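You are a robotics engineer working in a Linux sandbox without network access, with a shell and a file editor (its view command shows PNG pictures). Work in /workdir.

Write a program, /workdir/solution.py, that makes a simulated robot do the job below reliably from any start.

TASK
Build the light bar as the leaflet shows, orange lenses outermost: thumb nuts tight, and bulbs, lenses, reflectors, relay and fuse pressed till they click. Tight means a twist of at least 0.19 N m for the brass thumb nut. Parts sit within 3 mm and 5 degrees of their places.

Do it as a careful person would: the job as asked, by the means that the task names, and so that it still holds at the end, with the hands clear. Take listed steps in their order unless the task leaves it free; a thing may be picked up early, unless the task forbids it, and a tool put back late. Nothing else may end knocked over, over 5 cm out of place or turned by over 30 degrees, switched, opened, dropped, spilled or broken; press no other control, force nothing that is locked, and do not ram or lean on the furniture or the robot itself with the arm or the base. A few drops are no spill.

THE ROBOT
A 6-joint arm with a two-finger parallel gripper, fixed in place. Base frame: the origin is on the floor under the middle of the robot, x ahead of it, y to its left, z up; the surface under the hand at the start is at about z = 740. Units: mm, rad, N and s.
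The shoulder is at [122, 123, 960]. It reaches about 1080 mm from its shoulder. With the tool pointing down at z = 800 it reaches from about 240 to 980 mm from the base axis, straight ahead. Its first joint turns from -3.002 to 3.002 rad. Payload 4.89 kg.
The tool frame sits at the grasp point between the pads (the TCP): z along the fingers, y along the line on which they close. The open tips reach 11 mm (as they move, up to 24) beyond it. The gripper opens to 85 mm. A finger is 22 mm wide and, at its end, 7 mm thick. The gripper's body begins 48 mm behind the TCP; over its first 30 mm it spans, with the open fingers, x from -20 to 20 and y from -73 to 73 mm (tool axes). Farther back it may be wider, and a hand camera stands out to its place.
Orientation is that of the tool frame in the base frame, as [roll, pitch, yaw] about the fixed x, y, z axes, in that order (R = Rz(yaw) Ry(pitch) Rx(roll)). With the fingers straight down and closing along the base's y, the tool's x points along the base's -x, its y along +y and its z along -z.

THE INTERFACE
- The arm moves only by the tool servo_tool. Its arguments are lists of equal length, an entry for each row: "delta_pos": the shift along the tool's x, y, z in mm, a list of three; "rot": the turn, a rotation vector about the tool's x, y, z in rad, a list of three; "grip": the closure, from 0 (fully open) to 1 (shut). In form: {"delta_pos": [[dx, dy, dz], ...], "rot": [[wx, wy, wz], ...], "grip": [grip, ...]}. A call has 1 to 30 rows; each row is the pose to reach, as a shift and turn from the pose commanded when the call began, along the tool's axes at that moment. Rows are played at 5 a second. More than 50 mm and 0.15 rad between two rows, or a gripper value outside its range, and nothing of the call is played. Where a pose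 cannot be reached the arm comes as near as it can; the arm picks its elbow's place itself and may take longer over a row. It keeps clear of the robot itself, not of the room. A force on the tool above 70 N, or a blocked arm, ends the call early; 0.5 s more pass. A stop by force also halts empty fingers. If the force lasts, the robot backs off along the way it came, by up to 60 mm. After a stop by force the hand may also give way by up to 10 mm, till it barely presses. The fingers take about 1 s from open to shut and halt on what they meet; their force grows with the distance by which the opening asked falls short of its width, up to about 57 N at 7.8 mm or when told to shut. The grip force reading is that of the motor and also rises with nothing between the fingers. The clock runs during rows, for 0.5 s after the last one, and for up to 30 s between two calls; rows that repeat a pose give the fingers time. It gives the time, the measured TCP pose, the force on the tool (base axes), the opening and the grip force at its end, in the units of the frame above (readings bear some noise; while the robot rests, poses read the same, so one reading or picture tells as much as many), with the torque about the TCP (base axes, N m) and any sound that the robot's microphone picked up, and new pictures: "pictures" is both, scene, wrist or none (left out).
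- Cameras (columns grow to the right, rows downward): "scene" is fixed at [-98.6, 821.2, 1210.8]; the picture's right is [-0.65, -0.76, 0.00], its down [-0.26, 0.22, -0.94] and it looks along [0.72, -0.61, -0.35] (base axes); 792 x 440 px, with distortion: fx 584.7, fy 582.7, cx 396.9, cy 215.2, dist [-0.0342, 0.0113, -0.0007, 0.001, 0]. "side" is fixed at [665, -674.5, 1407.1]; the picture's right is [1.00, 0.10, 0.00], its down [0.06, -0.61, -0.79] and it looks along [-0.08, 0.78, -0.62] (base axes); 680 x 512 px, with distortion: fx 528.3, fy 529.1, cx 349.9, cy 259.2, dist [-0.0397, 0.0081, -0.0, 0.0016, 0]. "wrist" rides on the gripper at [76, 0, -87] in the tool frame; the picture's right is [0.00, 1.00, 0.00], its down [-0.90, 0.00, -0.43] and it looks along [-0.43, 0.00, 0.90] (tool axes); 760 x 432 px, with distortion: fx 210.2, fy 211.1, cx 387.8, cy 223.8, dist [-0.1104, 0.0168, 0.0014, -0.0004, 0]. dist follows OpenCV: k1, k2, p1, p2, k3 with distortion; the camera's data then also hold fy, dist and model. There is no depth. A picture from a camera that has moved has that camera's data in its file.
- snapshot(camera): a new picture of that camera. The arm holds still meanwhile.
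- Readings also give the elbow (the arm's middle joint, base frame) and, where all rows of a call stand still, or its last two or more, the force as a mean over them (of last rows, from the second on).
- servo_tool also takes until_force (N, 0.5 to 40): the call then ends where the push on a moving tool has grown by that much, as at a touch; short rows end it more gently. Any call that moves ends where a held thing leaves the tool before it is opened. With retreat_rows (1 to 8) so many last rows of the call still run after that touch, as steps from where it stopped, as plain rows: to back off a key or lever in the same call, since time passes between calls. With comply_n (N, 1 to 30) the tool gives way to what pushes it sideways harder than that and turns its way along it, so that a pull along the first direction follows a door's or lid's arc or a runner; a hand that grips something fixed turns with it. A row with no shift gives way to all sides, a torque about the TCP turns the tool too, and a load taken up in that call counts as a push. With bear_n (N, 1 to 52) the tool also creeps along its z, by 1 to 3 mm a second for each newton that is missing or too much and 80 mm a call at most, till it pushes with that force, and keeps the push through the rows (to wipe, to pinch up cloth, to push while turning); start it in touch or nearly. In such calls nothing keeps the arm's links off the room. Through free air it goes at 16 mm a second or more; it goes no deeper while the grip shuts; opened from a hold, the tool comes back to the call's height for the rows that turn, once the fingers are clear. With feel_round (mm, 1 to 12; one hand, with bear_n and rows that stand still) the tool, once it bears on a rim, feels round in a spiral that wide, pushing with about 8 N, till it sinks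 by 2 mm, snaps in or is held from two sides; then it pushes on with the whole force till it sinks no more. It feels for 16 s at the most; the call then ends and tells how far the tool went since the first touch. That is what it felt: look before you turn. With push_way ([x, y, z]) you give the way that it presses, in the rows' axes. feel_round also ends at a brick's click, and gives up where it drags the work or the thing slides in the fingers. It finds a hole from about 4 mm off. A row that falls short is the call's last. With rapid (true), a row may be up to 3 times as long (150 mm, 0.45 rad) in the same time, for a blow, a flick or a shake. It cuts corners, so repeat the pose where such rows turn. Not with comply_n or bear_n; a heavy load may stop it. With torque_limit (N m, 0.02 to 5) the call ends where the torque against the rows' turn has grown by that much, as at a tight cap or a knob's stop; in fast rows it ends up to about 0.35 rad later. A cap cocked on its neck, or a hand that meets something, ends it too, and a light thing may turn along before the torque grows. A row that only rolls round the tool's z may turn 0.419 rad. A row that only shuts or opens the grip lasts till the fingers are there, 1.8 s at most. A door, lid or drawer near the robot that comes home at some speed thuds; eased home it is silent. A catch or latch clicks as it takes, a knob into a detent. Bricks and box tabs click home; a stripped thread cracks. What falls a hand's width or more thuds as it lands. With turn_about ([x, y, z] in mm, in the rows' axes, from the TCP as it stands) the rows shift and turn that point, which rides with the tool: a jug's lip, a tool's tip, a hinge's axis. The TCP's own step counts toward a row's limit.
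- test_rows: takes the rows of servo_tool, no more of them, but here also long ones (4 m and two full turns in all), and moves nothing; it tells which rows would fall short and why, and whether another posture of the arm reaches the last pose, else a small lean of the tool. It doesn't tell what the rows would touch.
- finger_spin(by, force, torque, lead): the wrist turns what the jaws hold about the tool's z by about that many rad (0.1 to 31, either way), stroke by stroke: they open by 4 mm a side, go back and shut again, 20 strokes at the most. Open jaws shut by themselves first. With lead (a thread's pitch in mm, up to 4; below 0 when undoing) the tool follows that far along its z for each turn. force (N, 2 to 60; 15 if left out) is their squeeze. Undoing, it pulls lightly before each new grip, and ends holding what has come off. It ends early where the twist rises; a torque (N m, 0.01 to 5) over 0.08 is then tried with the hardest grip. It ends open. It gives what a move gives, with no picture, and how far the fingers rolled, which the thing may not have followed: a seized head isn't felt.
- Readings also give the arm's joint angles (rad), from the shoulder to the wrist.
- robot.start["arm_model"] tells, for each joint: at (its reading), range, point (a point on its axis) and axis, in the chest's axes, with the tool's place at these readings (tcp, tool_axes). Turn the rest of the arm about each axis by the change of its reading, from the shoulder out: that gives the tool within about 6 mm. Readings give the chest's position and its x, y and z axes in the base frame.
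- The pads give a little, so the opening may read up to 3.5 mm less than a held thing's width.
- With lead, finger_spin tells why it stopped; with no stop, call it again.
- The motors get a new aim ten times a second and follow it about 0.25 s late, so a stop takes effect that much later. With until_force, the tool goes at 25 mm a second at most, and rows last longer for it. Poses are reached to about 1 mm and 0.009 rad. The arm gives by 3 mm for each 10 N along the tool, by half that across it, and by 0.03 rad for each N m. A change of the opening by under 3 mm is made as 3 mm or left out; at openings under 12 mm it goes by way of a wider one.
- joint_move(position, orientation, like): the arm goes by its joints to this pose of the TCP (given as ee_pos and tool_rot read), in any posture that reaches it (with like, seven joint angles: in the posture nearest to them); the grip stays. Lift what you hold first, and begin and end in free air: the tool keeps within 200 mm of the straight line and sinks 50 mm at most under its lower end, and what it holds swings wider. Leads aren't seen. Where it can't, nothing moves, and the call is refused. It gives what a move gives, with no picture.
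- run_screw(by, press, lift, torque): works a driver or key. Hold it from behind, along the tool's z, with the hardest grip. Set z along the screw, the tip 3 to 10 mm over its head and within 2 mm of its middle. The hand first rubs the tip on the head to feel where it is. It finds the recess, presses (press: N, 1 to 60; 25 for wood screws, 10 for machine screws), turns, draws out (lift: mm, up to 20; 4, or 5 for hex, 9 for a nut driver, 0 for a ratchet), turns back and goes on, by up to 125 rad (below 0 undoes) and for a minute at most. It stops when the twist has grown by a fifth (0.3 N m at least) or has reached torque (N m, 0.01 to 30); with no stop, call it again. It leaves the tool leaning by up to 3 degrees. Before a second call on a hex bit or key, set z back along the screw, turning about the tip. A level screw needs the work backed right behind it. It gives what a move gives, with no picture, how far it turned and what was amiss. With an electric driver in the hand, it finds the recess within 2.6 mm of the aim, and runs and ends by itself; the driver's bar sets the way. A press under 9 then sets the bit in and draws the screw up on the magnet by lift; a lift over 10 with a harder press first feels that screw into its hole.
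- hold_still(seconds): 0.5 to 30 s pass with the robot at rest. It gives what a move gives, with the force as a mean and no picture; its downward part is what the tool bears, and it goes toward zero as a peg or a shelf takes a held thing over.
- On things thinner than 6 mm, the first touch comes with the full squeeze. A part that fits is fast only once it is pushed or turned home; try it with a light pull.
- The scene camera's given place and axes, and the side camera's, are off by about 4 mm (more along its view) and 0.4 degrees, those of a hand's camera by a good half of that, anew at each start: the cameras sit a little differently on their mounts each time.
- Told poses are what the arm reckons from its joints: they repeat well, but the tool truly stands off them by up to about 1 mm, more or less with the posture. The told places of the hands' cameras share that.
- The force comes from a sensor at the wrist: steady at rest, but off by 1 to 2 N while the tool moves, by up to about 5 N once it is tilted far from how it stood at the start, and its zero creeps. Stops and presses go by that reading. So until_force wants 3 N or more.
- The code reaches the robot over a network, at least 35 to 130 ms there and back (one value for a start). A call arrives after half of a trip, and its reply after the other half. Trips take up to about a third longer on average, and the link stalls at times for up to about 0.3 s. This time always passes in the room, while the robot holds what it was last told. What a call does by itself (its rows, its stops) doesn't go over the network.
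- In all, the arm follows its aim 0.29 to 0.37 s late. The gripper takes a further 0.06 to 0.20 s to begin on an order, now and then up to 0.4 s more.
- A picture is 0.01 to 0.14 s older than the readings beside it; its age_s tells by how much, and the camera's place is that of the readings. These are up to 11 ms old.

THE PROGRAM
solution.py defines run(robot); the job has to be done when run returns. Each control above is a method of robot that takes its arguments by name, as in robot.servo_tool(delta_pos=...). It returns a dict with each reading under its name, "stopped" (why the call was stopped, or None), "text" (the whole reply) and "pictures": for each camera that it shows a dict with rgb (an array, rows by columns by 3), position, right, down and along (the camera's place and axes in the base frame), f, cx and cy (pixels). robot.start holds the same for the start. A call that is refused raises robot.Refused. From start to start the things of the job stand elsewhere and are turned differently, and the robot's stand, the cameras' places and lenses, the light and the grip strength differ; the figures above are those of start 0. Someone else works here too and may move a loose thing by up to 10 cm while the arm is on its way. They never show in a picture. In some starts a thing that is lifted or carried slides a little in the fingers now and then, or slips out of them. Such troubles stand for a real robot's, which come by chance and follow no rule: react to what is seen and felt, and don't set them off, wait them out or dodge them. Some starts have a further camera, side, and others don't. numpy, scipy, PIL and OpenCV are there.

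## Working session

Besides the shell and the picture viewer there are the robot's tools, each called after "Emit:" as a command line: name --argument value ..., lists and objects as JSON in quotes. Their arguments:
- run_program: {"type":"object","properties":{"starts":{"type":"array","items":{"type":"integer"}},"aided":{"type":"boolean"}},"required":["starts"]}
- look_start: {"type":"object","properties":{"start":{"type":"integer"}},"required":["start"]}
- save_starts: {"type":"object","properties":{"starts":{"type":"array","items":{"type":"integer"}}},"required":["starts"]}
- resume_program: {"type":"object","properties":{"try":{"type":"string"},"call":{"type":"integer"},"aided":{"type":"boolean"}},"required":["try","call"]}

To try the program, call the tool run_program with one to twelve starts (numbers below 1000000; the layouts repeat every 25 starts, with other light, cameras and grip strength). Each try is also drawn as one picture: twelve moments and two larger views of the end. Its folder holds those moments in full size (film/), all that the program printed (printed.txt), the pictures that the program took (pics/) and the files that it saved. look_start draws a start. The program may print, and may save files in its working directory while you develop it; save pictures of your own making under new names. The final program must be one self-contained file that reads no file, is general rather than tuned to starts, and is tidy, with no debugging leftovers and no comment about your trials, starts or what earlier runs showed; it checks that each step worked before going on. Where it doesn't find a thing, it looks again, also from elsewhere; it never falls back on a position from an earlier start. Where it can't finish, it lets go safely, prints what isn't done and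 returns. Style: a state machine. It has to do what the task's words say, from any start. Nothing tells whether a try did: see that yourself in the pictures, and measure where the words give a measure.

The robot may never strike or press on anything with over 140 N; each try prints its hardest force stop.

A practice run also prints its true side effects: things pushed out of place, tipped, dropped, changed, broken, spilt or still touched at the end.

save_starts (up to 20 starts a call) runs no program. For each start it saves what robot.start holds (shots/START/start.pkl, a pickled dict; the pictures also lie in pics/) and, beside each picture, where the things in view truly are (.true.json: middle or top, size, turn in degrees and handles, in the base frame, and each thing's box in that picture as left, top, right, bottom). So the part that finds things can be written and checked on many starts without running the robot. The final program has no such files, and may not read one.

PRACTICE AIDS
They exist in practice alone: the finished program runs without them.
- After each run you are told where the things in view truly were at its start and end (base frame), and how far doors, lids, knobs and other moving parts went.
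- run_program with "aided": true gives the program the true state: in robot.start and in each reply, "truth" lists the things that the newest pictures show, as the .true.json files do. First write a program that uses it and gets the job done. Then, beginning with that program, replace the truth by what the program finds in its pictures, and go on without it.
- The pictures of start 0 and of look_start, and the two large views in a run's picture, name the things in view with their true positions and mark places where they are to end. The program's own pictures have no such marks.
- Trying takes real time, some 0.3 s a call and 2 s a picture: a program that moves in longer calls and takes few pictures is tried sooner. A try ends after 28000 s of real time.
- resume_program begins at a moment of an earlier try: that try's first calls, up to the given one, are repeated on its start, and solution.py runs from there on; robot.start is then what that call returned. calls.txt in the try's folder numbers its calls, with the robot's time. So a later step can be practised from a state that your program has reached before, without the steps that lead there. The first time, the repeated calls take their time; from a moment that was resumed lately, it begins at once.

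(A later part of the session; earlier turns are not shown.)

```bash
cd /workdir && cat src/00_head.py src/35_models.py src/65_plan.py
```

```text
"""Builds the light bar of the leaflet.

Things are found by fitting simple solid models to the pictures of the hand camera. A planner picks grips that
reach a part and its place without touching anything else, and turns parts over where no single grip does.
A state machine takes the parts in the leaflet's order and checks each step by sight, touch and sound.
Units are mm, rad and N; a pose is a 4 x 4 matrix in the base frame.
"""
import itertools
import re
from dataclasses import dataclass
from enum import Enum, auto
from functools import cached_property

import cv2
import numpy as np
from scipy import ndimage
from scipy.spatial import cKDTree
from scipy.spatial.transform import Rotation

TABLE_Z = 740.0
X, Y, Z = np.eye(3)
DEG = np.pi / 180
NOTHING = np.zeros((0, 3))


# ---------------------------------------------------------------- geometry

def dot(a, b):
    return np.einsum("...i,...i->...", a, b)


def unit(v):
    return v / np.maximum(norm(v), 1e-12)[..., None]


def norm(v):
    return np.sqrt(dot(v, v))


def frame(rotation=None, origin=(0, 0, 0)):
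    pose = np.eye(4)
    if rotation is not None:
        pose[:3, :3] = rotation
    pose[:3, 3] = origin
    return pose


def shift(*offset):
    return frame(None, np.ravel(offset))


def turn(axis, angle=1.0):
    return frame(cv2.Rodrigues(np.asarray(axis, float) * angle)[0])


def rotvec(pose):
    return Rotation.from_matrix(pose[:3, :3]).as_rotvec()


def inverse(pose):
    return frame(pose[:3, :3].T, -pose[:3, :3].T @ pose[:3, 3])


def apply(pose, points):
    return np.asarray(points) @ pose[:3, :3].T + pose[:3, 3]


def nudged(pose, step):
    """The pose shifted by step[:3] and turned about its own origin by step[3:], both in base axes."""
    return frame(turn(step[3:])[:3, :3] @ pose[:3, :3], pose[:3, 3] + step[:3])


def step_between(pose, other):
    """The step that nudges one pose to the other."""
    return np.append(other[:3, 3] - pose[:3, 3], rotvec(other @ inverse(pose)))


def about(point, pose):
    """The same motion, but turning about the given point."""
    return shift(point) @ pose @ shift(-point)


def swing(start, end):
    """The shortest turn that takes one direction to another."""
    axis = np.cross(start, end)
    if norm(axis) < 1e-6:
        axis = np.cross(start, X if abs(start[0]) < 0.9 else Y)
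    return turn(unit(axis), angle_between(start, end))


def heading(v):
    return np.arctan2(v[1], v[0])


def angle_between(a, b):
    return np.arccos(np.clip(unit(a) @ unit(b), -1, 1))


def upright(tool):
    """The tool's pose with the fingers swung straight down."""
    return about(tool[:3, 3], swing(tool[:3, 2], -Z)) @ tool


DOWN = turn(Y, np.pi)


# ---------------------------------------------------------------- the kit

BAR_TOP, BOARD_TOP = 14.0, 8.5
LAMPS = [(-140, 26), (140, 26)]
HOLES, BAYS = (-62, 62), (-26, 26)
STUDS = [(x + dx, y) for x, y in LAMPS for dx in HOLES]
PEGS = [(-140, -36), (140, -36)]
RELAY_SOCKET, FUSE_SOCKET = (0, 30), (0, -30)

BAR = Model([Solid([(3, 2.6), (11, 2.8), (13, 2), (BAR_TOP, 0.1)], "white", (217, 62), boxy=True, soft=(0, 1, 3)),
             box((34, 34), (BAR_TOP, 26.5), "black", RELAY_SOCKET, 3),
             box((36, 16), (BAR_TOP, 27.5), "black", FUSE_SOCKET, 3),
             *[drum(5, (BAR_TOP, 40), "steel", at) for at in STUDS],
             *[drum(8, (BAR_TOP, 19), "black", at) for at in PEGS],
             *[drum(8, [BAR_TOP], "brass", (x + dx, y)) for x, y in LAMPS for dx in BAYS]], 3)


def board(holder, height):
    return Model([box((199.6, 323.6), (0, BOARD_TOP), "wood"),
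                  box(holder, (BOARD_TOP, height), "grey", (68, -106.5), 2),
                  *[box((8, 50), (BOARD_TOP, 16.5), "any", (x, 134)) for x in (-45, 45)],
                  *[box((19.6, 19.6), (BOARD_TOP, 16.6), "grey", (x, -140.5), 2) for x in (-43, 19)],
                  *[drum(11.8, [16.6], "any", (x, -140.5)) for x in (-43, 19)]], 3)


BOARDS = [board((31.8, 31.8), 20.6), board((33.7, 15.7), 21.6)]
LEAFLET = Model([box((420, 297), (-1, 0), "white", (0, 148.5))], 6)
LEAFLET_STANCE = turn(X, 60 * DEG)
GASKET = Model([box((148, 56), (0, 4), "black", corner=7),
                *[drum(7.4, [4], "any", (x, 0)) for x in HOLES],
                *[drum(12.5, [4], "any", (x, 0)) for x in BAYS]], 2.5)
BACK = Model([box((148, 56), (0, 9.8), "grey", corner=7),
              *[box((1.4, 41.5), (9.8, 14.6), "grey", (x + dx, 0)) for x in BAYS for dx in (-18.1, 18.1)],
              *[box((34.8, 1.4), (9.8, 14.6), "grey", (x, y)) for x in BAYS for y in (-20, 20)],
              *[box((34.8, 38.6), [9.8], "steel", (x, 0)) for x in BAYS],
              *[drum(18, (9.8, 13.2), "steel", (x, 0)) for x in BAYS],
              *[drum(11, [13.2], "any", (x, 0)) for x in BAYS],
              *[drum(7, [9.8], "any", (x, 0)) for x in HOLES]], 2.5)
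NUT = Model([drum(16, (0, 4), "brass"),
             Solid([(4, 8), (6, 11.8), (17.6, 11.8), (18, 3.3)], ["brass"] * 4 + ["any"]),
             drum(8.2, [0], "any", facing=-1)], 1.5)
BULB = Model([Solid([(0, 4), (1, 4.8), (10, 4.8)], "steel", soft=(0,)),
              Solid([(10, 6.3), (13, 6.9), (17, 6.9), (23.2, 6.9), (26.6, 6.9), (27.6, 6.3)],
                    ["steel", "steel", "white", "yellow", "white", "white", "white"], soft=(1, 4)),
              drum(8, [27.6], "yellow")], 1.3, 0.27)
RED_LENS, ORANGE_LENS = (Model([Solid([(0, 2.7), (26, 2.7), (27.7, 1.7), (28.6, 0.3)], paint, (19.2, 21.3), soft=(1, 3)),
                                Solid([(0, 0.3)], paint, (19.2, 21.2), boxy=True, facing=-1)], 2, 0.45)
                         for paint in ("red", "orange"))
REFLECTOR = Model([Solid([(0, 21.9), (7.8, 21.9), (9.7, 19.8)], ["black", "black", "any", "red"])], 2)
RELAY = Model([box((27.4, 27.4), (11.2, 36.9), "blue"),
               *[box((6.2, 0.8), (0, 11.2), "steel", (x, y)) for x in (-7, 7) for y in (-7, 7)]], 1.5)
FUSE = Model([box((28.8, 8.4), (12.6, 33), "yellow"),
              *[box((8, 0.8), (0, 12.6), "steel", (x, 0)) for x in (-8.4, 8.4)]], 1.5)
PLATES, ROUND = (GASKET, BACK), (NUT, BULB, REFLECTOR)


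# ---------------------------------------------------------------- planning grips

def hand_corners(opening):
    """Outermost points of the fingers, the gripper's body and the camera, in the tool frame."""
    half, tip = opening / 2, finger_tip(opening)
    ledges = [(11, half, tip), (11, half + 8, tip), (14, half + 31, tip - 46), (20, max(half + 31, 66), -60), (36, 36, -75)]
    return np.array([(a * x, b * y, z) for x, y, z in ledges for a in (-1, 1) for b in (-1, 1)]
                    + [(x, y, z) for x, z in ((98, -75), (108, -100)) for y in (-24, 24)])


def hand_skin(opening):
    """Points spread over the faces between those corners."""
    pairs = hand_corners(opening).reshape(-1, 2, 3)
    rungs = np.linspace(pairs[:, 0], pairs[:, 1], 9, axis=1)
    return np.vstack([np.linspace(rungs[:-4], rungs[2:-2], 4).reshape(-1, 3), *rungs[-2:]])


def drawn_back(tool):
    """Where the fingers set out for a grip: straight over it, or back along them if one is lower than the other."""
    return shift(25 * Z) @ tool if abs(tool[2, 1]) < 0.07 else tool @ shift(-25 * Z)


def headroom(points, opening):
    """How far the hand can advance along its z before it meets any of the points (in the tool frame)."""
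    x, y, z = np.abs(points[:, 0]), np.abs(points[:, 1]), points[:, 2]
    out, tip = y - opening / 2, finger_tip(opening)
    front = np.select(
        [(x < 11.3) & (out > -0.3) & (out < 8), (x < 15) & (out > 0) & (out < 33), (x < 21) & (out < 20),
         (x < 21) & (y < max(opening / 2 + 33, 68)), (np.hypot(x, y) < 46) | (np.abs(points[:, 0] - 70) < 40) & (y < 26)],
        [tip, tip - 17 - 1.1 * np.maximum(out - 8, 0), tip - 38, -45, -72], -1000)
    return (z - front).min(initial=1000)


@dataclass
class Move:
    """Takes a part, seen in `pose`, with the tool at `grip` in its frame, and brings it to `target`."""
    cost: float
    pose: np.ndarray = None
    grip: np.ndarray = None
    width: float = 0.0
    opening: float = 0.0
    target: np.ndarray = None
    final: bool = False
    skew: float = 0.0
    drag: np.ndarray = None  # how far the open fingers draw the part along to give it the skew


class Planner:
    SAFE_HEIGHT = 72  # above the table, for the lowest point of the hand and of what it holds
    RELEASE = 9  # how much wider than a part the fingers open to let it go

    def __init__(self, kinematics, bench):
        self.kinematics, self.bench = kinematics, bench

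    def outward(self, point):
        return unit((point - self.kinematics.origin) * [1, 1, 0])

    def raised(self, pose, load=NOTHING):
        """The pose, lifted till the hand and the load's points (in the tool frame) are at the safe height."""
        lowest = apply(pose, np.vstack([hand_corners(0), hand_corners(85), load]))[:, 2].min()
        cloth = self.bench.cloth[norm(self.bench.cloth[:, :2] - pose[:2, 3]) < 75, 2]
        return shift(Z * max(max([self.bench.level + self.SAFE_HEIGHT, *cloth]) - lowest, 0)) @ pose

    def path(self, start, end, load):
        """Rows that take the arm by its joints from one posture to another, high enough; None if it is barred."""
        ends = [self.kinematics.chain(posture)[0][2, 3] for posture in (start, end)]
        for count in itertools.accumulate(itertools.repeat(1), lambda count, _: int(1.15 * count) + 1):
            poses = []
            for share in np.linspace(0, 1, count + 1):
                pose = self.kinematics.chain(start + (end - start) * share)[0]
                pose[2, 3] = max(pose[2, 3], ends[0] + (ends[1] - ends[0]) * share)
                poses.append(self.raised(pose, load))
            if all(rows_between(a, b) == 1 for a, b in zip(poses, poses[1:])) or count > 150:
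                postures = [self.kinematics.solve(pose) for pose in poses[1:-1]]
                return poses if all(posture is None or self.arm_is_clear(posture) for posture in postures) else None

    def low_path(self, start, end, part, load, opening):
        """Rows from over one pose to over another that keep the hand and the load's points (in the tool frame)
        just above all that they pass; None if the arm can't go that way."""
        postures = [self.kinematics.solve(pose) for pose in (start, end)]
        if any(posture is None for posture in postures):
            return None
        pads, points = Z * finger_tip(opening), np.vstack([hand_skin(opening), load])
        margins, relief = 6 + 0.11 * norm(points - pads), self.bench.relief(part)
        for count in itertools.count(2):
            poses = [self.kinematics.chain(posture)[0] for posture in np.linspace(*postures, count)]
            places = np.linspace(apply(start, pads), apply(end, pads), count)
            poses = [shift(place - apply(pose, pads)) @ pose for pose, place in zip(poses, places)]
            if all(rows_between(a, b, 18) == 1 for a, b in zip(poses, poses[1:])):
                break
        heights = [pose[2, 3] + (relief(apply(pose, points)) + margins - apply(pose, points)[:, 2]).max() for pose in poses]
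        heights = ndimage.maximum_filter1d([start[2, 3], *heights, end[2, 3]], 3)[1:-1]
        for pose, height in zip(poses, heights):
            pose[2, 3] = height
        postures = [self.kinematics.solve(pose) for pose in poses]
        return poses if all(posture is not None and self.arm_is_clear(posture) for posture in postures) else None

    def viewpoint(self, eye, way, lean):
        """A pose that has the camera at or near `eye`, facing a level `way`, with the fingers leaning that way."""
        for back, more, higher in sorted(itertools.product(range(0, 300, 20), (0, -0.2, 0.2, -0.4), (0, 40, 100)),
                                         key=lambda change: change[0] + 150 * abs(change[1]) + change[2]):
            pose = turn(Z, heading(way)) @ turn(Y, -lean - more) @ DOWN @ shift(-Mount.STATED[:3, 3])
            pose = self.raised(shift(eye - back * self.outward(eye) + higher * Z) @ pose)
            if self.effort(pose) < np.inf:
                return pose
        return None

    def close_ups(self, point, height, swivel=0.0):
        way = turn(Z, swivel)[:3, :3] @ self.outward(point)
        eyes = [point + height * (Z - back * way + side * np.cross(Z, way)) for back, side in ((0.1, 0.6), (0.75, 0), (0.1, -0.6))]
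        return [self.viewpoint(eye, way, 22 * DEG) for eye in eyes]

    def arm_is_clear(self, posture):
        pose, joints = self.kinematics.chain(posture)
        links = np.vstack([np.linspace(a, b, 5) for a, b in zip(joints, [*joints[1:], apply(pose, -130 * Z)])])
        if links[:, 2].min() < self.bench.level + 62 or joints[:, 2].min() < self.bench.level + 85:
            return False
        if not self.bench.leaflet:
            return True
        hand = apply(pose, hand_corners(60))
        offset = np.abs(apply(inverse(self.bench.leaflet.pose), np.vstack([links, hand])) - LEAFLET.middle)
        gaps = norm(np.maximum(offset - np.ptp(LEAFLET.corners, axis=0) / 2, 0))
        return gaps[:len(links)].min() > 75 and gaps[len(links):].min() > 10

    def effort(self, pose):
        """How awkward a pose of the tool is; infinite where the arm can't take it."""
        lean = angle_between(pose[:3, 2], -Z)
        posture = self.kinematics.solve(pose) if lean < 63 * DEG else None
        if posture is None or not self.arm_is_clear(posture):
            return np.inf
        return lean ** 2 + 3 * max(lean - 0.85, 0) + 0.02 * posture[5] ** 2 + 0.15 / posture[2] + 0.2 / np.sin(posture[4]) - 0.2

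    def room(self, pose, opening, obstacles):
        """How far the hand can advance from the pose and still keep off the floor and the obstacles."""
        corners = apply(pose, hand_corners(opening))
        above = corners[:, 2] - self.bench.floor(corners) - np.where(np.arange(len(corners)) < 8, 1.0, 4.0)
        return min(above.min() / -pose[2, 2], headroom(apply(inverse(pose), obstacles), opening) - 0.8)

    def admits(self, tool, width, part):
        """Whether the hand can stand at this pose with the part in its fingers."""
        return self.effort(tool) < np.inf and self.room(tool, width, self.bench.obstacles(part)) > -1

    def options(self, poses, grip, bias=0.0):
        """The part's poses that a grip reaches, easiest first. `bias` counts against its top pointing outward."""
        efforts = [(self.effort(pose @ grip) + bias * (1 + pose[:3, 2] @ self.outward(pose[:3, 3])), k)
                   for k, pose in enumerate(poses) if pose[2, :3] @ grip[:3, 2] < -0.45]
        return [(effort, poses[k]) for effort, k in sorted(efforts) if effort < np.inf]

    def best_move(self, part, targets, final, skew=0.0):
        """The cheapest way to bring the part to one of the target poses in one grip, if there is any.
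        With `skew`, the fingers first turn it by that much where it lies."""
        kind, best, by_axis = KINDS[part.model], Move(12.0), final and part.model is NUT
        obstacles, reach = self.bench.obstacles(part), 135 + part.model.radius
        far = np.sign(part.pose[:3, 0] @ self.outward(part.middle))
        pivot = 45 * far if part.model in PLATES and abs(skew) < 10 * DEG else 0
        turning = about(part.middle + pivot * part.pose[:3, 0], turn(Z, skew))
        part = Thing(part.model, turning @ part.pose)
        here = np.vstack([obstacles[norm(obstacles - part.middle) < reach], part.cloud[::3]])
        there = obstacles[norm(obstacles - targets[0][:3, 3]) < reach]
        choices, poses = [], twins(part.model, part.pose, False)
        for grip, width, face in kind.grips:
            picks = self.options(poses, grip) if not by_axis or grip[2, 2] < -0.999 else []
            places = self.options(targets, grip, 0 if final else 0.5) if picks else []
            if places and not (skew and part.model in PLATES and far * grip[0, 3] > -40):
                choices.append((picks[0][0] + places[0][0], grip, width, face, picks, places))
        for least, centred, width, face, picks, places in sorted(choices, key=lambda choice: choice[0]):
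            for slide in (0,) if by_axis else (0, -3, 3, -6, 6, -9, 9, -13, 13):
                grip, lever = centred @ shift(slide, 0, -finger_tip(width)), abs(slide) + abs(centred[0, 3])
                band = face[np.abs(face[:, 0] - slide) < 11] - (slide, 0)
                if not len(band):
                    continue
                deepest = centred[2, 3] - NUT_HOLD if by_axis else min(band[:, 1].min() + 20, band[:, 1].max() + 3)
                bound = least + hold_cost(band, deepest, lever)
                starts = [(effort + 2 / spare, pose, width + 2 * spare,
                           min(self.room(pose @ grip, width + gap, here) for gap in (2, spare, 2 * spare)))
                          for effort, pose in picks if bound + effort - picks[0][0] + 0.25 < best.cost
                          for spare in np.array([8, 4.5, 2.2]) + 16 * abs(skew)]
                starts = [start for start in starts if start[3] > band[:, 1].min() + 2.5]
                ends = [(effort, target, min(self.room(target @ grip, width + gap, there) for gap in (0, self.RELEASE)))
                        for effort, target in places if starts and bound + effort - places[0][0] < best.cost]
                for start, end in itertools.product(frontier(starts), frontier(ends)):
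                    depth = min(start[-1], end[-1], deepest)
                    pads = apply(start[1], centred[:3, 3])
                    move = Move(start[0] + end[0] + hold_cost(band, depth, lever), start[1], grip @ shift(Z * depth),
                                width, start[2], end[1], final, skew, pads - apply(inverse(turning), pads))
                    if move.cost < best.cost and self.can_lift(move, part.model):
                        best = move
        return best if best.pose is not None else None

    def can_lift(self, move, model):
        load = apply(inverse(move.grip), model.corners)
        return all(self.effort(tool) < np.inf and self.effort(self.raised(drawn_back(tool), load)) < np.inf
                   for tool in (shift(-move.drag) @ move.pose @ move.grip, move.target @ move.grip))

    def to_seat(self, part, job, skew=0.0):
        targets = twins(part.model, shift(Z * job.kind.drop) @ self.bench.seat(job), True)
        return self.best_move(part, targets, True, skew)

    def next_move(self, part, job):
        """The thing to move and how: the part to its seat if one grip will do, else to a handier place,
        else a neighbour out of its way."""
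        for skew in np.array([0, 5, -5, 9, -9, 12, -12, 16, -16, 22, -22]) * DEG:
            move = self.to_seat(part, job, skew) if not skew or part.model in PLATES else None
            move = move or self.aside(part, job, skew)
            if move:
                return part, move
        for other in sorted(self.bench.neighbours(part), key=lambda other: norm(other.middle - part.middle)):
            move = self.aside(other) if other in self.bench.loose else None
            if move:
                return other, move
        return part, None

    def free_spots(self, part):
        """Level places between the boards with room round them, the handiest first."""
        corners = np.vstack([apply(board.pose, board.model.corners) for board in self.bench.boards])[:, :2]
        grid = np.mgrid[tuple(slice(low, high, 15) for low, high in zip(corners.min(0), corners.max(0)))].reshape(2, -1).T
        grid = grid[self.bench.within(grid, -35)]
        spots = np.column_stack([grid, self.bench.floor(np.insert(grid, 2, self.bench.level, axis=1))])
        space = cKDTree(self.bench.obstacles(part)[:, :2]).query(grid)[0] - min(part.model.radius, 45)
        reach = norm(grid - self.kinematics.origin[:2])
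        costs = 60 / np.maximum(space + 10, 0.1) + np.abs(reach - 580) / 150 + norm(spots - part.middle) / 1000
        chosen = []
        for spot in spots[np.argsort(costs)][np.sort(costs) < 12]:
            if all(norm(spot - other) > 60 for other in chosen):
                chosen.append(spot)
        return chosen[:3]

    def aside(self, part, job=None, skew=0.0):
        """A move to a free place. With a job, it leaves the part so that it can then go to its seat,
        or failing that, a step nearer to that."""
        halfway, taken = None, cKDTree(self.bench.obstacles(part)[:, :2])
        for spot in self.free_spots(part):
            for up in KINDS[part.model].rests:
                lying = swing(up, Z) @ shift(-part.model.middle)
                lying[2, 3] -= apply(lying, part.model.corners)[:, 2].min()
                targets = [shift(spot) @ turn(Z, yaw * DEG) @ lying @ turn(Z, spin)
                           for yaw in range(0, 360, 20) for spin in (0, np.pi)[:1 + (up[2] == 0)]]
                targets = [pose for pose in targets if taken.query(apply(pose, part.model.cloud[::4])[:, :2])[0].min() > 4]
                for _ in range(4):
                    move = self.best_move(part, targets, False, skew) if targets else None
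                    if not move:
                        break
                    if not job or self.leads_on(part, move.target, job):
                        return move
                    halfway = halfway or move
                    targets = [target for target in targets if not alike(part.model, target, move.target, 30 * DEG)]
            if halfway:
                break
        return halfway

    def leads_on(self, part, pose, job):
        actual, part.pose = part.pose, pose
        move, part.pose = self.to_seat(part, job), actual
        return move is not None


def rows_between(pose, other, step=46.0):
    change = inverse(pose) @ other
    return int(max(norm(change[:3, 3]) / step, norm(rotvec(change)) / 0.138)) + 1


def twins(model, pose, all_round):
    """Poses in which the part looks the same; the first has its y level."""
    if model not in ROUND:
        return [pose, pose @ turn(Z, np.pi)][:1 + all_round]
    level = np.arctan2(pose[2, 1], pose[2, 0]) if abs(pose[2, 2]) < 0.999 else 0
    return [pose @ turn(Z, level + spin * DEG) for spin in range(0, 360 if all_round else 180, 15)]


def frontier(options):
    """Drops the options (cost first, room last) that a cheaper one with as much room makes needless."""
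    kept = []
    for option in sorted(options, key=lambda option: option[0]):
        if not kept or option[-1] > kept[-1][-1] + 0.2:
            kept.append(option)
    return kept


def hold_cost(band, depth, lever):
    """How insecure a hold is, from the points of the gripped face that lie in line with the pads."""
    held = band[band[:, 1] < depth]
    bite = np.minimum(depth - held[:, 1], 11 - np.abs(held[:, 0])).max(initial=0)
    if bite < 2.5:
        return np.inf
    return 5 / bite + (5 + norm(held.mean(0)) / 4) / (norm(held.std(0)) + 0.1) + lever / 40
```

```bash
cd /workdir && cat lg.sh; ls runs | tail -12; ./lg.sh 022_start37 505 545 220; echo; python sm.py 022_start47 500 700
```

```text
#!/bin/bash
# lg.sh RUN FROM TO : log between calls
awk -v a=$2 -v b=$3 '/^   #/{n=substr($1,2)+0} n>=a&&n<=b' runs/$1*/log.txt | sed -e "s/'until_force'/uf/; s/stopped in row/STOP/; s/the force on the tool changed.*/force/; s/  */ /g; s/servo/s/" | cut -c1-${4:-150}
015_start1
016_start2
017_start2
018_start2
019_start3
019_start9
020_start9
021_start9
022_start29
022_start37
022_start46
022_start47
 #505 t1219 s12P [542.4, -100.2, 837.9] F[-1.1, 1.3, 0.8] Mz0.0 w64.5 g0.0 
 like orange lens 1.42 d[-0.04 0.02 0.01] r[0.01 0. 0. ]
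 #506 t1222 s12 {uf: 5.0} [541.9, -99.3, 778.0] F[-1.3, 1.6, 0.8] Mz0.01 w64.5 g0.1 
 #507 t1225 s1 [542.3, -99.6, 778.1] F[-1.7, 1.6, 0.8] Mz0.01 w48.0 g50.0 
ALIGN right orange lens @507 real2201
 #508 t1226 s4 {uf: 40} [542.3, -99.5, 795.0] F[-1.3, 1.8, 0.0] Mz-0.01 w48.0 g50.8 
 #509 t1231 s20P [626.4, 46.4, 835.2] F[-1.6, 1.2, 0.4] Mz0.01 w48.0 g50.0 
 held 1.30 d[ 0.06 -0.31 0.86] r[-0.08 1.59 0.05] at[626.75 46.28 821.03]
 like bar 1.31 d[-0.08 -0.48 0. ] r[-0. 0. -0.02]
 like lamp back 1.17 d[-0.1 -0.13 0. ] r[-0. 0. 0.05]
 #510 t1234 s6P {uf: 5.0} [625.8, 45.3, 806.6] F[-1.4, 1.8, 0.8] Mz-0.01 w48.0 g50.1 
 held 1.28 d[-0. -0.14 0.08] r[-0.06 0.26 -0.01] at[626.46 45.44 792.36]
 like bar 1.27 d[-0.27 -0.76 0. ] r[-0. 0. -0.06]
 like lamp back 0.95 d[-0.02 0.3 0. ] r[-0. 0. 0.07]
 #511 t1235 s1 [624.7, 45.1, 803.9] F[-1.1, 1.3, 0.6] Mz-0.01 w48.0 g50.7 
INSERT right orange lens @511 real2214
 height 6.2
 #512 t1236 s4 {uf: 4} [625.8, 46.1, 800.6] F[0.5, 2.2, -0.2] Mz-0.04 w48.0 g50.2 STOP 4: force
 #513 t1238 s6 {'bear_n': 25} [625.5, 46.2, 797.2] F[-4.6, 8.6, 22.6] Mz-0.02 w48.0 g51.0 heard: snap
 seat [625.74 45.29 769.18]
PRESS right orange lens @513 real2232
CHECK right orange lens @513 real2232
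 #514 t1239 s1 [625.4, 46.2, 797.2] F[-1.1, 7.2, 5.6] Mz-0.01 w48.0 g50.0 
 #515 t1240 s1 [625.5, 46.2, 797.2] F[-1.9, 4.7, 3.7] Mz-0.03 w48.0 g50.0 
 #516 t1242 s1 [625.5, 46.2, 797.2] F[-0.8, 4.7, 0.5] Mz-0.01 w48.0 g50.2 
 #517 t1243 s1 [625.3, 45.2, 798.0] F[-1.6, 1.6, 0.8] Mz-0.02 w56.7 g0.1 
 #518 t1244 s3P [625.1, 45.3, 837.0] F[-1.4, 1.3, 0.6] Mz-0.02 w56.7 g0.0 
 like orange lens 1.38 d[0.35 0.41 0.52] r[ 2.52 -1.07 0.54]
INSPECT left reflector @518 real2253
 #519 t1248 s16P [691.8, 604.5, 839.4] F[-1.1, 0.9, 0.8] Mz-0.1 w85.2 g0.2 
 #520 t1250 s4P [679.4, 511.4, 839.6] F[-1.0, 1.6, 0.7] Mz-0.12 w85.2 g0.1 
 #521 t1252 s4P [772.8, 506.3, 838.9] F[-1.0, 1.3, 0.6] Mz-0.08 w85.2 g0.1 
 part [661.18 496.95 753.9 ] z[-0. 0. 1.] 1.05 move 3.4 final=True skew 0 lean 0,0 w43.8 open60 tip[0. 0. 1.02]
PICK left reflector @521 real2262
 #522 t1255 s5P [661.1, 497.2, 837.2] F[-1.3, 1.2, 0.6] Mz0.01 w59.2 g0.0 
 like reflector 1.08 d[-0.03 0.08 0. ] r[-0. 0. -0.]
 #523 t1259 s14 {uf: 5.0} [661.2, 496.7, 772.1] F[-1.4, 1.4, 0.9] Mz0.0 w59.2 g0.0 
 #524 t1261 s1 [661.2, 496.7, 772.3] F[-1.3, 1.5, 1.2] Mz0.0 w43.1 g50.6 
ALIGN left reflector @524 real2270
 #525 t1262 s2 {uf: 40} [661.1, 496.8, 781.0] F[-1.8, 1.2, 0.1] Mz0.0 w43.1 g50.7 
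 #526 t1266 s11P [725.5, 341.2, 799.3] F[-1.3, 1.6, 0.4] Mz0.0 w43.1 g50.4 
 held 1.00 d[-0.11 -0.32 -0.13] r[ 0.01 -0.21 -0.01] at[725.63 340.87 781.23]
 like bar 1.07 d[-0.15 0.65 0.02] r[-0. -0. 0.1]
 #527 t1267 s3P {uf: 5.0} [724.5, 341.6, 787.2] F[-1.4, 1.2, 1.3] Mz0.0 w43.1 g49.6 
 held 0.94 d[ 0.08 -0.06 0.02] r[ 0. -0.22 -0.01] at[724.53 341.23 769.11]
 like bar 0.97 d[-0.16 0.21 0.01] r[-0. -0. 0.07]
 #528 t1268 s1 [724.4, 342.0, 785.0] F[-1.2, 1.1, 0.8] Mz0.01 w43.1 g49.9 
INSERT left reflector @528 real2281
 height 7.7
 #529 t1270 s5 {uf: 4} [724.7, 342.2, 779.0] F[-1.3, 1.5, 1.8] Mz0.01 w43.1 g50.8 STOP 5: force
 #530 t1272 s6 {'bear_n': 25} [725.5, 342.5, 778.3] F[-6.3, -1.3, 25.1] Mz0.02 w43.1 g50.1 
 height 1.0
 seat [724.82 342.07 754.35]
PRESS left reflector @530 real2301
 #531 t1274 s7 {'bear_n': 40} [725.3, 342.6, 776.2] F[-8.0, 2.6, 38.7] Mz0.1 w43.1 g50.6 heard: snap
CHECK left reflector @531 real2316
 #532 t1275 s1 [725.3, 342.5, 776.3] F[-1.0, 2.9, 9.8] Mz0.01 w43.1 g50.5 heard: pop
 #533 t1276 s1 [725.1, 342.3, 776.3] F[-1.0, 2.8, 9.0] Mz0.01 w43.1 g50.7 
 #534 t1277 s1 [725.1, 342.2, 776.4] F[1.4, 3.1, 2.7] Mz0.02 w43.1 g50.5 
 #535 t1279 s1 [723.7, 341.5, 775.4] F[-1.6, 1.1, 1.1] Mz0.01 w52.7 g0.1 heard: snap
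 #536 t1281 s5P [723.7, 341.9, 836.8] F[-1.5, 1.4, 0.5] Mz0.0 w52.7 g0.1 
 like reflector 1.18 d[ 0.15 0.15 -0.03] r[-0.01 0.13 -0.06]
INSPECT right reflector @536 real2340
 #537 t1284 s14P [766.0, -178.1, 839.3] F[-1.3, 1.8, 0.9] Mz-0.05 w84.9 g0.0 
 #538 t1286 s4P [681.6, -215.8, 839.3] F[-0.9, 1.9, 1.0] Mz-0.05 w84.9 g0.1 
 #539 t1288 s4P [725.2, -298.5, 872.4] F[-0.9, 1.7, 0.7] Mz-0.06 w84.9 g0.1 
 part [ 659.04 -207.63 754.07] z[-0. 0. 1.] 1.38 move 3.4 final=True skew 0 lean 0,0 w43.8 open60 tip[0. 0. 0.99]
PICK right reflector @539 real2349
 #540 t1292 s4P [658.6, -207.4, 836.5] F[-1.2, 1.2, 0.7] Mz0.0 w60.1 g0.1 
 like reflector 1.32 d[ 0.13 -0.12 0. ] r[0. 0. 0.]
 #541 t1296 s14 {uf: 5.0} [658.9, -207.9, 772.7] F[-1.3, 1.4, 1.1] Mz0.0 w60.1 g0.1 
 #542 t1298 s1 [658.8, -208.0, 772.9] F[-1.2, 1.2, 1.2] Mz0.0 w44.0 g50.0 
ALIGN right reflector @542 real2356
 #543 t1300 s2 {uf: 40} [658.9, -208.0, 780.5] F[-1.1, 1.1, 0.4] Mz0.0 w44.0 g49.5 
 #544 t1304 s20P [585.0, 99.6, 829.6] F[-1.2, 0.9, 0.3] Mz0.0 w44.0 g49.5 
 held 1.08 d[ 0.06 -0.14 0.04] r[0.03 0.19 0. ] at[585.09 99.36 810.94]
 like bar 1.15 d[-0.01 0.16 0.01] r[ 0. -0. -0.13]
 #545 t1307 s9P {uf: 5.0} [584.5, 99.7, 788.2] F[-1.0, 1.2, 1.0] Mz0.01 w44.0 g50.1 
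 held 1.05 d[ 0.01 -0.08 -0.04] r[ 0.04 -0.12 0. ] at[584.56 99.38 769.58]
 like bar 1.11 d[-0.21 -0.31 -0. ] r[-0. -0. -0.1]

h1.3 h1.2 snap 
L reflector @512 r2358 [609,-158,754] z1.0 L1.36 F3.4 (0,0) +16 h0.8 h0.9 h0.8/2.4/0° !! the part isn't fast yet 
FIND_BAR L reflector @537 r2560 
L reflector @540 r2566 [684,137,760] z1.0 L1.08 F3.4 (1,0) +16 h0.6 !! the part isn't fast yet 
FIND_BAR L reflector @562 r2731 
L reflector @565 r2738 [684,137,760] z1.0 L1.24 F3.4 (1,0) +16 h0.7/3.2/0° !! the part isn't fast yet 
FIND_BAR L reflector @587 r2920 
L reflector @590 r2928 [682,136,760] z1.0 L1.13 F3.4 (0,0) +16 h0.7 !! the part isn't fast yet 
FIND_BAR L reflector @610 r3092 
L reflector @613 r3098 [681,136,761] z1.0 L1.08 F3.4 (1,0) +16 snap pop snap 
R reflector @626 r3163 [609,542,753] z1.0 L1.08 F3.4 (0,0) +16 h0.6 h0.5 snap 
relay @643 r3242 [479,520,762] z-0.0 L1.06 F3.7 (52,-37) +16 h0.9 h1.2 snap 
fuse @660 r3328 [503,-164,753] z-0.0 L1.46 A2.9 (7,7) +16 !! the held thing left the tool 
fuse @669 r3362 [607,-89,753] z-0.0 L1.44 F5.1 (52,-37) +16 h1.4 h1.4 snap 
FINISH @686 r3461 !!!! The light bar is built.
```

```bash
cd /workdir && ./lg.sh 022_start47 515 643 200 | grep -v "^ like\|^ seat"
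```

```text
 #515 t1322 s5P [679.4, -244.6, 872.1] F[0.7, -1.6, -0.8] Mz0.15 w85.2 g0.1 
 part [ 608.6 -157.83 753.55] z[ 0. -0. 1.] 1.36 move 3.4 final=True skew 0 lean 0,0 w43.8 open60 tip[0. 0. 1.]
PICK left reflector @515 real2380
 #516 t1340 s5P [607.6, -158.0, 836.5] F[0.9, -1.4, -1.3] Mz0.02 w59.2 g0.0 
 #517 t1344 s14 {uf: 5.0} [609.2, -158.1, 772.1] F[0.3, -0.5, -0.8] Mz0.03 w59.2 g0.0 
 #518 t1346 s1 [609.2, -158.1, 771.9] F[-0.1, -0.9, -0.4] Mz0.04 w43.6 g48.3 
ALIGN left reflector @518 real2396
 #519 t1347 s2 {uf: 40} [609.3, -158.0, 780.1] F[0.1, -1.4, -0.6] Mz0.01 w43.6 g48.0 
 #520 t1352 s21P [685.5, 137.6, 799.1] F[1.0, -1.3, -1.8] Mz0.02 w43.6 g47.8 
 held 0.84 d[-0.3 -0.12 -0.21] r[-0.01 0.02 -0.01] at[685.15 137.48 780.76]
 #521 t1353 s3P {uf: 5.0} [685.9, 137.6, 786.6] F[0.4, -0.7, -1.3] Mz0.04 w43.6 g47.9 
 held 0.86 d[-0.16 -0.06 -0.11] r[-0. 0.2 -0. ] at[685.71 137.42 768.37]
 #522 t1354 s1 [685.6, 137.5, 784.5] F[0.6, -1.2, -1.0] Mz0.02 w43.6 g47.7 
INSERT left reflector @522 real2409
 height 7.5
 #523 t1356 s5 {uf: 4} [685.9, 137.5, 778.2] F[0.3, -1.0, 0.0] Mz0.04 w43.6 g47.7 STOP 5: force
 #524 t1358 s6 {'bear_n': 25} [686.3, 137.5, 777.8] F[-7.2, -1.5, 26.4] Mz0.03 w43.6 g48.0 
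 height 0.8
PRESS left reflector @524 real2428
 #525 t1360 s7 {'bear_n': 40} [686.4, 137.6, 776.1] F[-4.0, -4.8, 38.8] Mz-0.07 w43.6 g47.3 
 #526 t1363 s7 {'bear_n': 52} [686.4, 137.5, 776.1] F[-5.0, 5.8, 49.0] Mz-0.06 w43.6 g47.1 
 #527 t1368 s22P {'bear_n': 52} [686.6, 137.6, 776.1] F[-5.1, 0.9, 52.0] Mz0.0 w43.6 g47.2 
 held 0.77 d[-1.98 0.1 -1.42] r[-0.03 0.13 -0. ] at[688.57 137.56 759.31]
 height 0.6
 #528 t1369 s1 [686.0, 137.4, 776.1] F[2.2, -0.5, 13.3] Mz-0.03 w43.6 g47.0 
 #529 t1370 s1 [685.9, 137.4, 776.2] F[8.4, 1.3, 0.2] Mz0.02 w43.6 g47.2 
 #530 t1371 s2 [685.2, 137.1, 776.7] F[5.1, -0.5, -2.0] Mz0.01 w43.6 g47.0 
 #531 t1372 s2 [684.8, 136.9, 777.8] F[5.0, -0.3, -3.3] Mz0.01 w43.6 g46.7 
 #532 t1375 s10 {'bear_n': 45} [685.5, 137.0, 776.1] F[-6.2, 2.8, 45.0] Mz0.18 w43.6 g46.6 
 height 0.6
CHECK left reflector @532 real2538
 #533 t1376 s1 [684.7, 137.2, 776.1] F[2.3, -1.3, 5.8] Mz0.02 w43.6 g47.1 
 #534 t1377 s1 [684.7, 137.1, 776.1] F[3.7, -0.8, 2.8] Mz0.01 w43.6 g46.4 
 #535 t1378 s1 [684.7, 137.1, 776.2] F[4.3, -0.9, 0.7] Mz0.01 w43.6 g47.3 
 #536 t1379 s1 [684.7, 137.1, 776.2] F[-0.1, -1.4, -1.5] Mz0.01 w52.8 g0.0 
 #537 t1381 s4P [683.8, 137.3, 835.0] F[0.8, -1.3, -1.7] Mz0.0 w52.8 g0.1 
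!! left reflector: the part isn't fast yet
RECOVER left reflector @537 real2560
FIND_BAR left reflector @537 real2560
 #538 t1383 s8P [668.0, 426.2, 918.7] F[0.4, -0.8, -1.3] Mz0.11 w84.8 g0.1 
 #539 t1385 s6P [597.5, 253.9, 919.3] F[-0.5, 0.0, -1.1] Mz0.04 w84.8 g0.1 
 #540 t1387 s6P [775.3, 197.7, 917.8] F[-0.3, -1.1, -1.0] Mz0.09 w84.8 g0.1 
INSPECT left reflector @540 real2566
 #541 t1390 s7P [792.1, 173.0, 838.5] F[-0.5, -1.3, -1.4] Mz0.15 w84.8 g0.1 
 #542 t1392 s4P [708.5, 130.6, 838.3] F[0.5, -1.6, -0.6] Mz0.14 w84.8 g0.0 
 #543 t1394 s4P [756.0, 50.2, 838.4] F[-0.7, -1.1, -0.6] Mz0.14 w84.8 g0.0 
 part [684.41 137.16 760.5 ] z[-0.01 -0.02 1. ] 1.08 move 3.4 final=True skew 0 lean 1,0 w43.8 open60 tip[0. 0. 1.]
PICK left reflector @543 real2574
 #544 t1398 s5P [684.0, 137.0, 836.9] F[0.0, -1.2, -1.8] Mz0.04 w60.0 g0.2 
 #545 t1402 s13 {uf: 5.0} [684.2, 136.6, 779.0] F[0.2, -0.5, -0.2] Mz0.03 w60.0 g0.0 
 #546 t1404 s1 [684.2, 136.6, 779.1] F[0.2, -0.5, 0.0] Mz0.03 w43.2 g47.0 
INSERT left reflector @546 real2588
 height 1.9
 #547 t1405 s2 {uf: 4} [684.3, 136.5, 779.1] F[0.1, -0.6, 0.7] Mz0.03 w43.2 g47.4 STOP 2: force
 #548 t1407 s6 {'bear_n': 25} [684.6, 136.6, 778.9] F[-5.9, -0.4, 24.4] Mz0.05 w43.2 g47.5 
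 height 1.7
PRESS left reflector @548 real2603
 #549 t1409 s7 {'bear_n': 40} [684.8, 136.9, 776.6] F[-3.5, -0.9, 36.8] Mz-0.02 w43.2 g46.8 
 #550 t1412 s7 {'bear_n': 52} [684.8, 137.0, 776.5] F[-7.3, 1.3, 53.9] Mz0.01 w43.2 g46.8 
 #551 t1417 s22P {'bear_n': 52} [685.1, 137.2, 776.2] F[-6.1, 2.5, 52.6] Mz0.24 w43.2 g47.2 
 held 0.64 d[-0.69 -0.18 -0.55] r[-0.02 -0.05 -0. ] at[685.82 137.05 758.26]
 height -0.5
 #552 t1418 s1 [684.5, 136.7, 776.6] F[4.2, 1.5, 7.5] Mz0.0 w43.2 g47.0 
 #553 t1419 s1 [684.3, 136.7, 776.7] F[6.7, 0.7, 2.7] Mz0.02 w43.2 g47.0 
 #554 t1420 s1 [684.2, 136.7, 776.6] F[6.1, -1.4, -1.1] Mz0.03 w43.2 g47.1 
 #555 t1421 s2 [684.2, 136.7, 776.6] F[7.0, -1.6, -1.9] Mz0.02 w43.2 g47.0 
 #556 t1422 s2 [684.0, 136.6, 777.3] F[4.8, -0.5, -1.9] Mz0.03 w43.2 g46.3 
 #557 t1423 s2 [683.9, 136.2, 779.0] F[5.1, 0.1, -1.9] Mz0.03 w43.2 g46.9 
 #558 t1426 s10 {'bear_n': 45} [684.0, 136.8, 775.9] F[-8.3, 0.4, 44.4] Mz-0.1 w43.2 g46.7 
 height -0.8
CHECK left reflector @558 real2713
 #559 t1427 s1 [683.9, 136.6, 776.3] F[-0.1, -0.1, 13.1] Mz-0.07 w43.2 g47.2 
 #560 t1428 s1 [683.7, 136.4, 776.7] F[4.8, -0.3, -2.1] Mz0.02 w43.2 g46.8 
 #561 t1429 s1 [683.6, 136.4, 776.7] F[1.0, -1.3, -2.1] Mz0.02 w52.8 g0.0 
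 #562 t1431 s4P [682.3, 135.8, 835.4] F[1.1, -0.1, -2.0] Mz0.01 w52.8 g0.0 
!! left reflector: the part isn't fast yet
RECOVER left reflector @562 real2731
FIND_BAR left reflector @562 real2731
 #563 t1433 s8P [666.4, 423.8, 919.3] F[0.0, -0.5, -1.1] Mz0.11 w84.8 g0.0 
 #564 t1435 s6P [596.7, 253.2, 919.5] F[-0.5, 0.5, -1.1] Mz0.03 w84.8 g0.0 
 #565 t1437 s6P [773.6, 197.2, 918.7] F[-0.4, 0.0, -1.3] Mz0.05 w84.8 g0.0 
INSPECT left reflector @565 real2738
 #566 t1440 s4P [712.3, 246.4, 838.6] F[0.8, 0.3, -1.5] Mz0.08 w84.8 g0.0 
 #567 t1442 s4P [702.3, 152.9, 838.2] F[-0.2, -0.1, -1.5] Mz0.05 w84.8 g0.0 
 #568 t1443 s4P [795.5, 150.0, 838.6] F[-0.3, 0.9, -2.1] Mz-0.02 w84.8 g0.0 
 part [683.54 136.7 760.33] z[0.03 0.02 1. ] 1.24 move 3.4 final=True skew 0 lean 1,0 w43.8 open60 tip[0. 0. 1.]
PICK left reflector @568 real2747
 #569 t1448 s7P [684.2, 136.9, 836.8] F[1.9, -0.6, -1.6] Mz0.01 w60.0 g0.1 
 #570 t1451 s12 {uf: 5.0} [683.6, 136.2, 778.8] F[1.2, -1.2, -1.1] Mz0.02 w60.0 g0.1 
 #571 t1454 s1 [683.6, 136.7, 779.0] F[0.1, -1.3, 1.5] Mz0.03 w44.0 g47.3 
INSERT left reflector @571 real2762
 height 1.8
 #572 t1455 s2 {uf: 4} [683.6, 136.9, 779.1] F[0.3, -1.4, -0.5] Mz0.03 w44.0 g47.1 STOP 2: force
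 #573 t1457 s6 {'bear_n': 25} [683.7, 137.0, 778.8] F[-5.7, 0.5, 23.8] Mz0.04 w44.0 g47.6 
 height 1.6
PRESS left reflector @573 real2779
 #574 t1459 s7 {'bear_n': 40} [683.9, 136.9, 776.1] F[-7.9, -3.7, 42.5] Mz0.01 w43.6 g48.0 
 #575 t1461 s7 {'bear_n': 52} [683.8, 136.8, 775.9] F[-6.4, 0.5, 52.4] Mz0.07 w43.6 g47.6 
 #576 t1466 s22P {'bear_n': 52} [683.9, 136.8, 776.0] F[-4.3, -7.0, 50.7] Mz0.21 w43.6 g47.9 
 held 0.74 d[-2.55 -0.27 -1.87] r[-0.06 0.02 0.01] at[686.41 136.84 759.4 ]
 height 0.7
 #577 t1467 s1 [683.6, 136.7, 776.1] F[6.1, 1.2, 7.8] Mz0.03 w43.6 g47.5 
 #578 t1468 s1 [683.6, 136.8, 776.3] F[5.7, 1.7, 3.5] Mz0.05 w43.6 g47.2 
 #579 t1469 s1 [683.6, 136.9, 776.3] F[6.4, 1.2, 1.2] Mz0.03 w43.6 g47.0 
 #580 t1470 s2 [683.1, 136.9, 776.5] F[6.1, 0.8, -1.9] Mz0.04 w43.6 g46.4 
 #581 t1472 s2 [682.5, 136.7, 777.2] F[6.7, 0.9, -2.3] Mz0.03 w43.6 g47.3 
 #582 t1473 s2 [682.3, 136.5, 778.5] F[4.5, 0.2, -1.4] Mz0.02 w43.6 g47.0 
 #583 t1476 s10 {'bear_n': 45} [682.4, 136.3, 776.0] F[-10.5, -0.3, 43.6] Mz0.25 w43.6 g47.2 
 height 0.6
CHECK left reflector @583 real2902
 #584 t1476 s1 [682.5, 136.4, 776.2] F[-0.2, -0.6, 11.4] Mz0.08 w43.6 g46.9 
 #585 t1477 s1 [682.2, 136.4, 776.4] F[4.0, 0.0, -1.6] Mz0.0 w43.6 g47.4 
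 #586 t1479 s1 [680.7, 136.5, 775.8] F[0.9, -0.5, -1.6] Mz0.02 w52.4 g0.0 
 #587 t1480 s5P [681.1, 137.1, 836.3] F[0.6, 0.5, -1.6] Mz0.01 w52.4 g0.1 
!! left reflector: the part isn't fast yet
RECOVER left reflector @587 real2920
FIND_BAR left reflector @587 real2920
 #588 t1484 s8P [667.6, 424.6, 917.5] F[0.7, -0.4, -0.9] Mz0.09 w85.2 g0.0 
 #589 t1486 s6P [596.2, 252.6, 919.2] F[1.0, -0.5, -0.6] Mz0.1 w85.2 g0.1 
 #590 t1489 s6P [773.2, 197.3, 920.7] F[-0.7, 0.3, -2.0] Mz0.02 w85.2 g0.1 
INSPECT left reflector @590 real2928
 #591 t1492 s3P [759.4, 218.5, 837.8] F[0.2, -0.6, -0.2] Mz0.12 w85.2 g0.0 
 #592 t1494 s4P [705.1, 141.8, 838.6] F[-0.5, -0.7, -0.7] Mz0.11 w85.2 g0.0 
 #593 t1495 s4P [787.2, 94.4, 838.1] F[0.0, -0.5, -1.1] Mz0.09 w85.2 g0.0 
 part [682.14 136.37 760.16] z[-0.01 -0. 1. ] 1.13 move 3.4 final=True skew 0 lean 0,0 w43.8 open60 tip[0. 0. 1.]
PICK left reflector @593 real2935
 #594 t1500 s5P [682.1, 136.8, 836.4] F[0.8, -0.3, -1.2] Mz0.03 w59.2 g0.0 
 #595 t1503 s12 {uf: 5.0} [681.8, 136.3, 778.3] F[0.9, -0.3, -1.0] Mz0.04 w59.2 g0.0 
 #596 t1505 s1 [681.8, 136.3, 778.4] F[0.7, -0.1, -1.0] Mz0.04 w43.2 g47.2 
INSERT left reflector @596 real2951
 height 1.5
 #597 t1506 s2 {uf: 4} [681.8, 136.3, 778.4] F[0.9, -0.3, -0.6] Mz0.04 w43.2 g47.1 STOP 2: force
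 #598 t1508 s6 {'bear_n': 25} [682.2, 136.4, 778.2] F[-4.3, 1.9, 23.5] Mz0.04 w43.2 g47.7 
 height 1.3
PRESS left reflector @598 real2969
 #599 t1510 s7 {'bear_n': 40} [682.7, 136.3, 776.2] F[-4.6, 1.1, 39.5] Mz0.12 w43.2 g47.2 
 #600 t1513 s7 {'bear_n': 52} [682.7, 136.4, 776.2] F[-9.3, -2.3, 53.3] Mz0.14 w43.2 g47.2 
 #601 t1518 s22P {'bear_n': 52} [682.9, 136.5, 776.1] F[-3.2, 0.1, 52.9] Mz0.04 w43.2 g47.5 
 held 0.67 d[-0.27 -0.16 -0.25] r[-0.02 -0.19 0. ] at[683.45 136.36 758.22]
 height -0.5
 #602 t1519 s1 [682.3, 136.4, 776.2] F[2.7, 1.1, 13.7] Mz0.04 w43.2 g46.9 
 #603 t1520 s1 [682.3, 136.4, 776.2] F[5.8, -1.2, -0.2] Mz0.05 w43.2 g47.1 
 #604 t1521 s2 [682.1, 136.7, 776.4] F[5.9, -1.3, -0.8] Mz0.04 w43.2 g47.0 
 #605 t1522 s2 [681.3, 136.5, 778.1] F[5.7, -1.1, -1.5] Mz0.02 w43.2 g46.3 
 #606 t1525 s10 {'bear_n': 45} [682.3, 136.6, 776.0] F[-4.4, -3.0, 43.5] Mz-0.18 w43.2 g47.3 
 height -0.6
CHECK left reflector @606 real3075
 #607 t1526 s1 [681.8, 136.6, 776.1] F[1.9, 0.0, 6.6] Mz0.02 w43.2 g47.3 
 #608 t1527 s1 [681.3, 136.7, 776.1] F[5.0, -0.8, 0.9] Mz0.02 w43.2 g46.8 
 #609 t1528 s1 [681.3, 136.7, 776.1] F[-0.1, -0.2, -2.1] Mz0.02 w52.8 g0.0 
 #610 t1530 s4P [679.9, 136.5, 834.0] F[0.0, -1.0, -1.4] Mz0.03 w52.8 g0.1 
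!! left reflector: the part isn't fast yet
RECOVER left reflector @610 real3092
FIND_BAR left reflector @610 real3092
 #611 t1532 s8P [665.7, 424.9, 918.9] F[0.3, -0.1, -1.2] Mz0.08 w84.8 g0.1 
 #612 t1534 s6P [595.7, 253.1, 919.0] F[-0.3, 0.6, -1.7] Mz0.02 w84.8 g0.0 
 #613 t1536 s6P [772.3, 196.5, 918.0] F[-0.1, -0.1, -0.6] Mz0.07 w84.8 g0.2 
INSPECT left reflector @613 real3098
 #614 t1540 s7P [789.4, 171.4, 838.4] F[1.2, -0.8, -1.1] Mz0.11 w84.8 g0.0 
 #615 t1541 s4P [704.8, 129.3, 838.9] F[1.7, -1.1, -0.9] Mz0.11 w84.8 g0.2 
 #616 t1543 s4P [753.1, 49.1, 838.5] F[-0.1, -0.8, -1.4] Mz0.13 w84.8 g0.1 
 part [681.35 136.16 760.53] z[-0. 0.02 1. ] 1.08 move 3.4 final=True skew 0 lean 1,0 w43.8 open60 tip[0. 0. 1.]
PICK left reflector @616 real3106
 #617 t1547 s5P [681.3, 136.5, 835.9] F[0.8, -0.9, -0.6] Mz0.03 w60.0 g0.0 
 #618 t1551 s13 {uf: 5.0} [680.8, 137.0, 779.1] F[0.6, -0.6, -0.8] Mz0.03 w60.0 g0.0 
 #619 t1553 s1 [680.9, 137.1, 779.2] F[1.0, -1.6, -1.2] Mz0.04 w43.2 g48.0 
INSERT left reflector @619 real3120
 height 1.9
 #620 t1554 s2 {uf: 4} [681.0, 137.1, 779.2] F[1.2, -1.3, -0.7] Mz0.04 w43.2 g47.5 STOP 2: force
 #621 t1556 s6 {'bear_n': 25} [681.5, 137.0, 778.8] F[-6.0, -1.8, 23.8] Mz0.03 w43.2 g47.7 
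 height 1.5
PRESS left reflector @621 real3135
 #622 t1558 s7 {'bear_n': 40} [681.7, 136.6, 776.3] F[-7.1, -1.6, 41.3] Mz0.12 w43.2 g47.0 heard: snap
CHECK left reflector @622 real3146
 #623 t1559 s1 [681.4, 136.6, 776.4] F[0.7, -0.9, 9.7] Mz0.03 w43.2 g46.6 heard: pop
 #624 t1560 s1 [681.4, 136.7, 776.6] F[4.6, -0.5, 0.2] Mz0.02 w43.2 g47.5 
 #625 t1562 s1 [681.3, 136.7, 776.6] F[0.4, -1.5, -1.8] Mz0.02 w53.2 g0.0 heard: snap
 #626 t1564 s4P [679.8, 136.7, 835.2] F[0.2, -0.9, -2.2] Mz0.0 w53.2 g0.0 
INSPECT right reflector @626 real3163
 #627 t1567 s14P [627.8, 652.3, 836.1] F[0.0, -0.3, -1.5] Mz0.08 w85.2 g0.1 
 #628 t1569 s4P [624.6, 559.0, 838.2] F[0.2, 0.7, -1.0] Mz0.03 w85.2 g0.0 
 #629 t1570 s4P [718.6, 561.6, 837.9] F[0.0, 0.2, -1.5] Mz0.06 w85.2 g0.0 
 part [608.69 541.88 753.47] z[-0. 0. 1.] 1.08 move 3.4 final=True skew 0 lean 0,0 w43.8 open60 tip[0. 0. 1.]
PICK right reflector @629 real3173
 #630 t1578 s5P [608.8, 541.7, 835.6] F[1.0, 0.2, -0.8] Mz0.02 w60.0 g0.0 
 #631 t1581 s14 {uf: 5.0} [608.2, 542.1, 771.8] F[0.2, -1.2, -0.8] Mz0.03 w60.0 g0.0 
 #632 t1583 s1 [608.0, 542.1, 771.8] F[0.3, -0.8, -1.3] Mz0.03 w43.2 g46.8 
ALIGN right reflector @632 real3182
 #633 t1586 s10 {uf: 40} [607.9, 542.3, 817.3] F[0.2, -1.1, -1.5] Mz0.01 w43.2 g47.1 
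 #634 t1589 s10P [679.4, 416.3, 828.7] F[0.3, -0.4, -2.3] Mz0.02 w43.2 g47.7 
 held 0.62 d[-0.08 -0.06 -0.03] r[ 0.01 -0.08 0. ] at[679.51 416.27 810.4 ]
 #635 t1592 s9P {uf: 5.0} [678.9, 416.2, 787.0] F[-0.2, -0.5, -1.2] Mz0.02 w43.2 g47.7 
 held 0.53 d[-0.25 -0.13 -0.2 ] r[-0. -0.06 -0. ] at[679.28 416.11 768.89]
 #636 t1593 s1 [678.5, 416.8, 784.4] F[-0.3, -1.3, -1.0] Mz0.04 w43.2 g47.2 
INSERT right reflector @636 real3193
 height 7.5
 #637 t1595 s5 {uf: 4} [678.4, 416.1, 778.1] F[0.4, -0.7, -0.3] Mz0.03 w43.2 g47.2 STOP 5: force
 #638 t1596 s6 {'bear_n': 25} [678.9, 416.5, 778.0] F[-2.6, -2.7, 25.0] Mz0.03 w43.2 g48.0 
 height 1.1
PRESS right reflector @638 real3212
 #639 t1599 s7 {'bear_n': 40} [679.3, 416.5, 775.9] F[-8.9, 4.2, 39.5] Mz0.02 w43.2 g47.2 heard: snap
CHECK right reflector @639 real3225
 #640 t1600 s1 [679.3, 416.6, 775.9] F[0.3, -2.4, 11.9] Mz-0.03 w43.2 g46.7 
 #641 t1601 s1 [679.3, 416.6, 775.9] F[3.1, -0.5, 1.8] Mz0.01 w43.2 g46.3 
 #642 t1602 s1 [679.3, 416.5, 775.9] F[0.1, -1.0, -1.6] Mz0.01 w52.8 g0.0 
 #643 t1604 s4P [677.9, 416.2, 833.6] F[0.8, -0.1, -0.9] Mz0.01 w53.2 g0.1 
INSPECT relay @643 real3242
```

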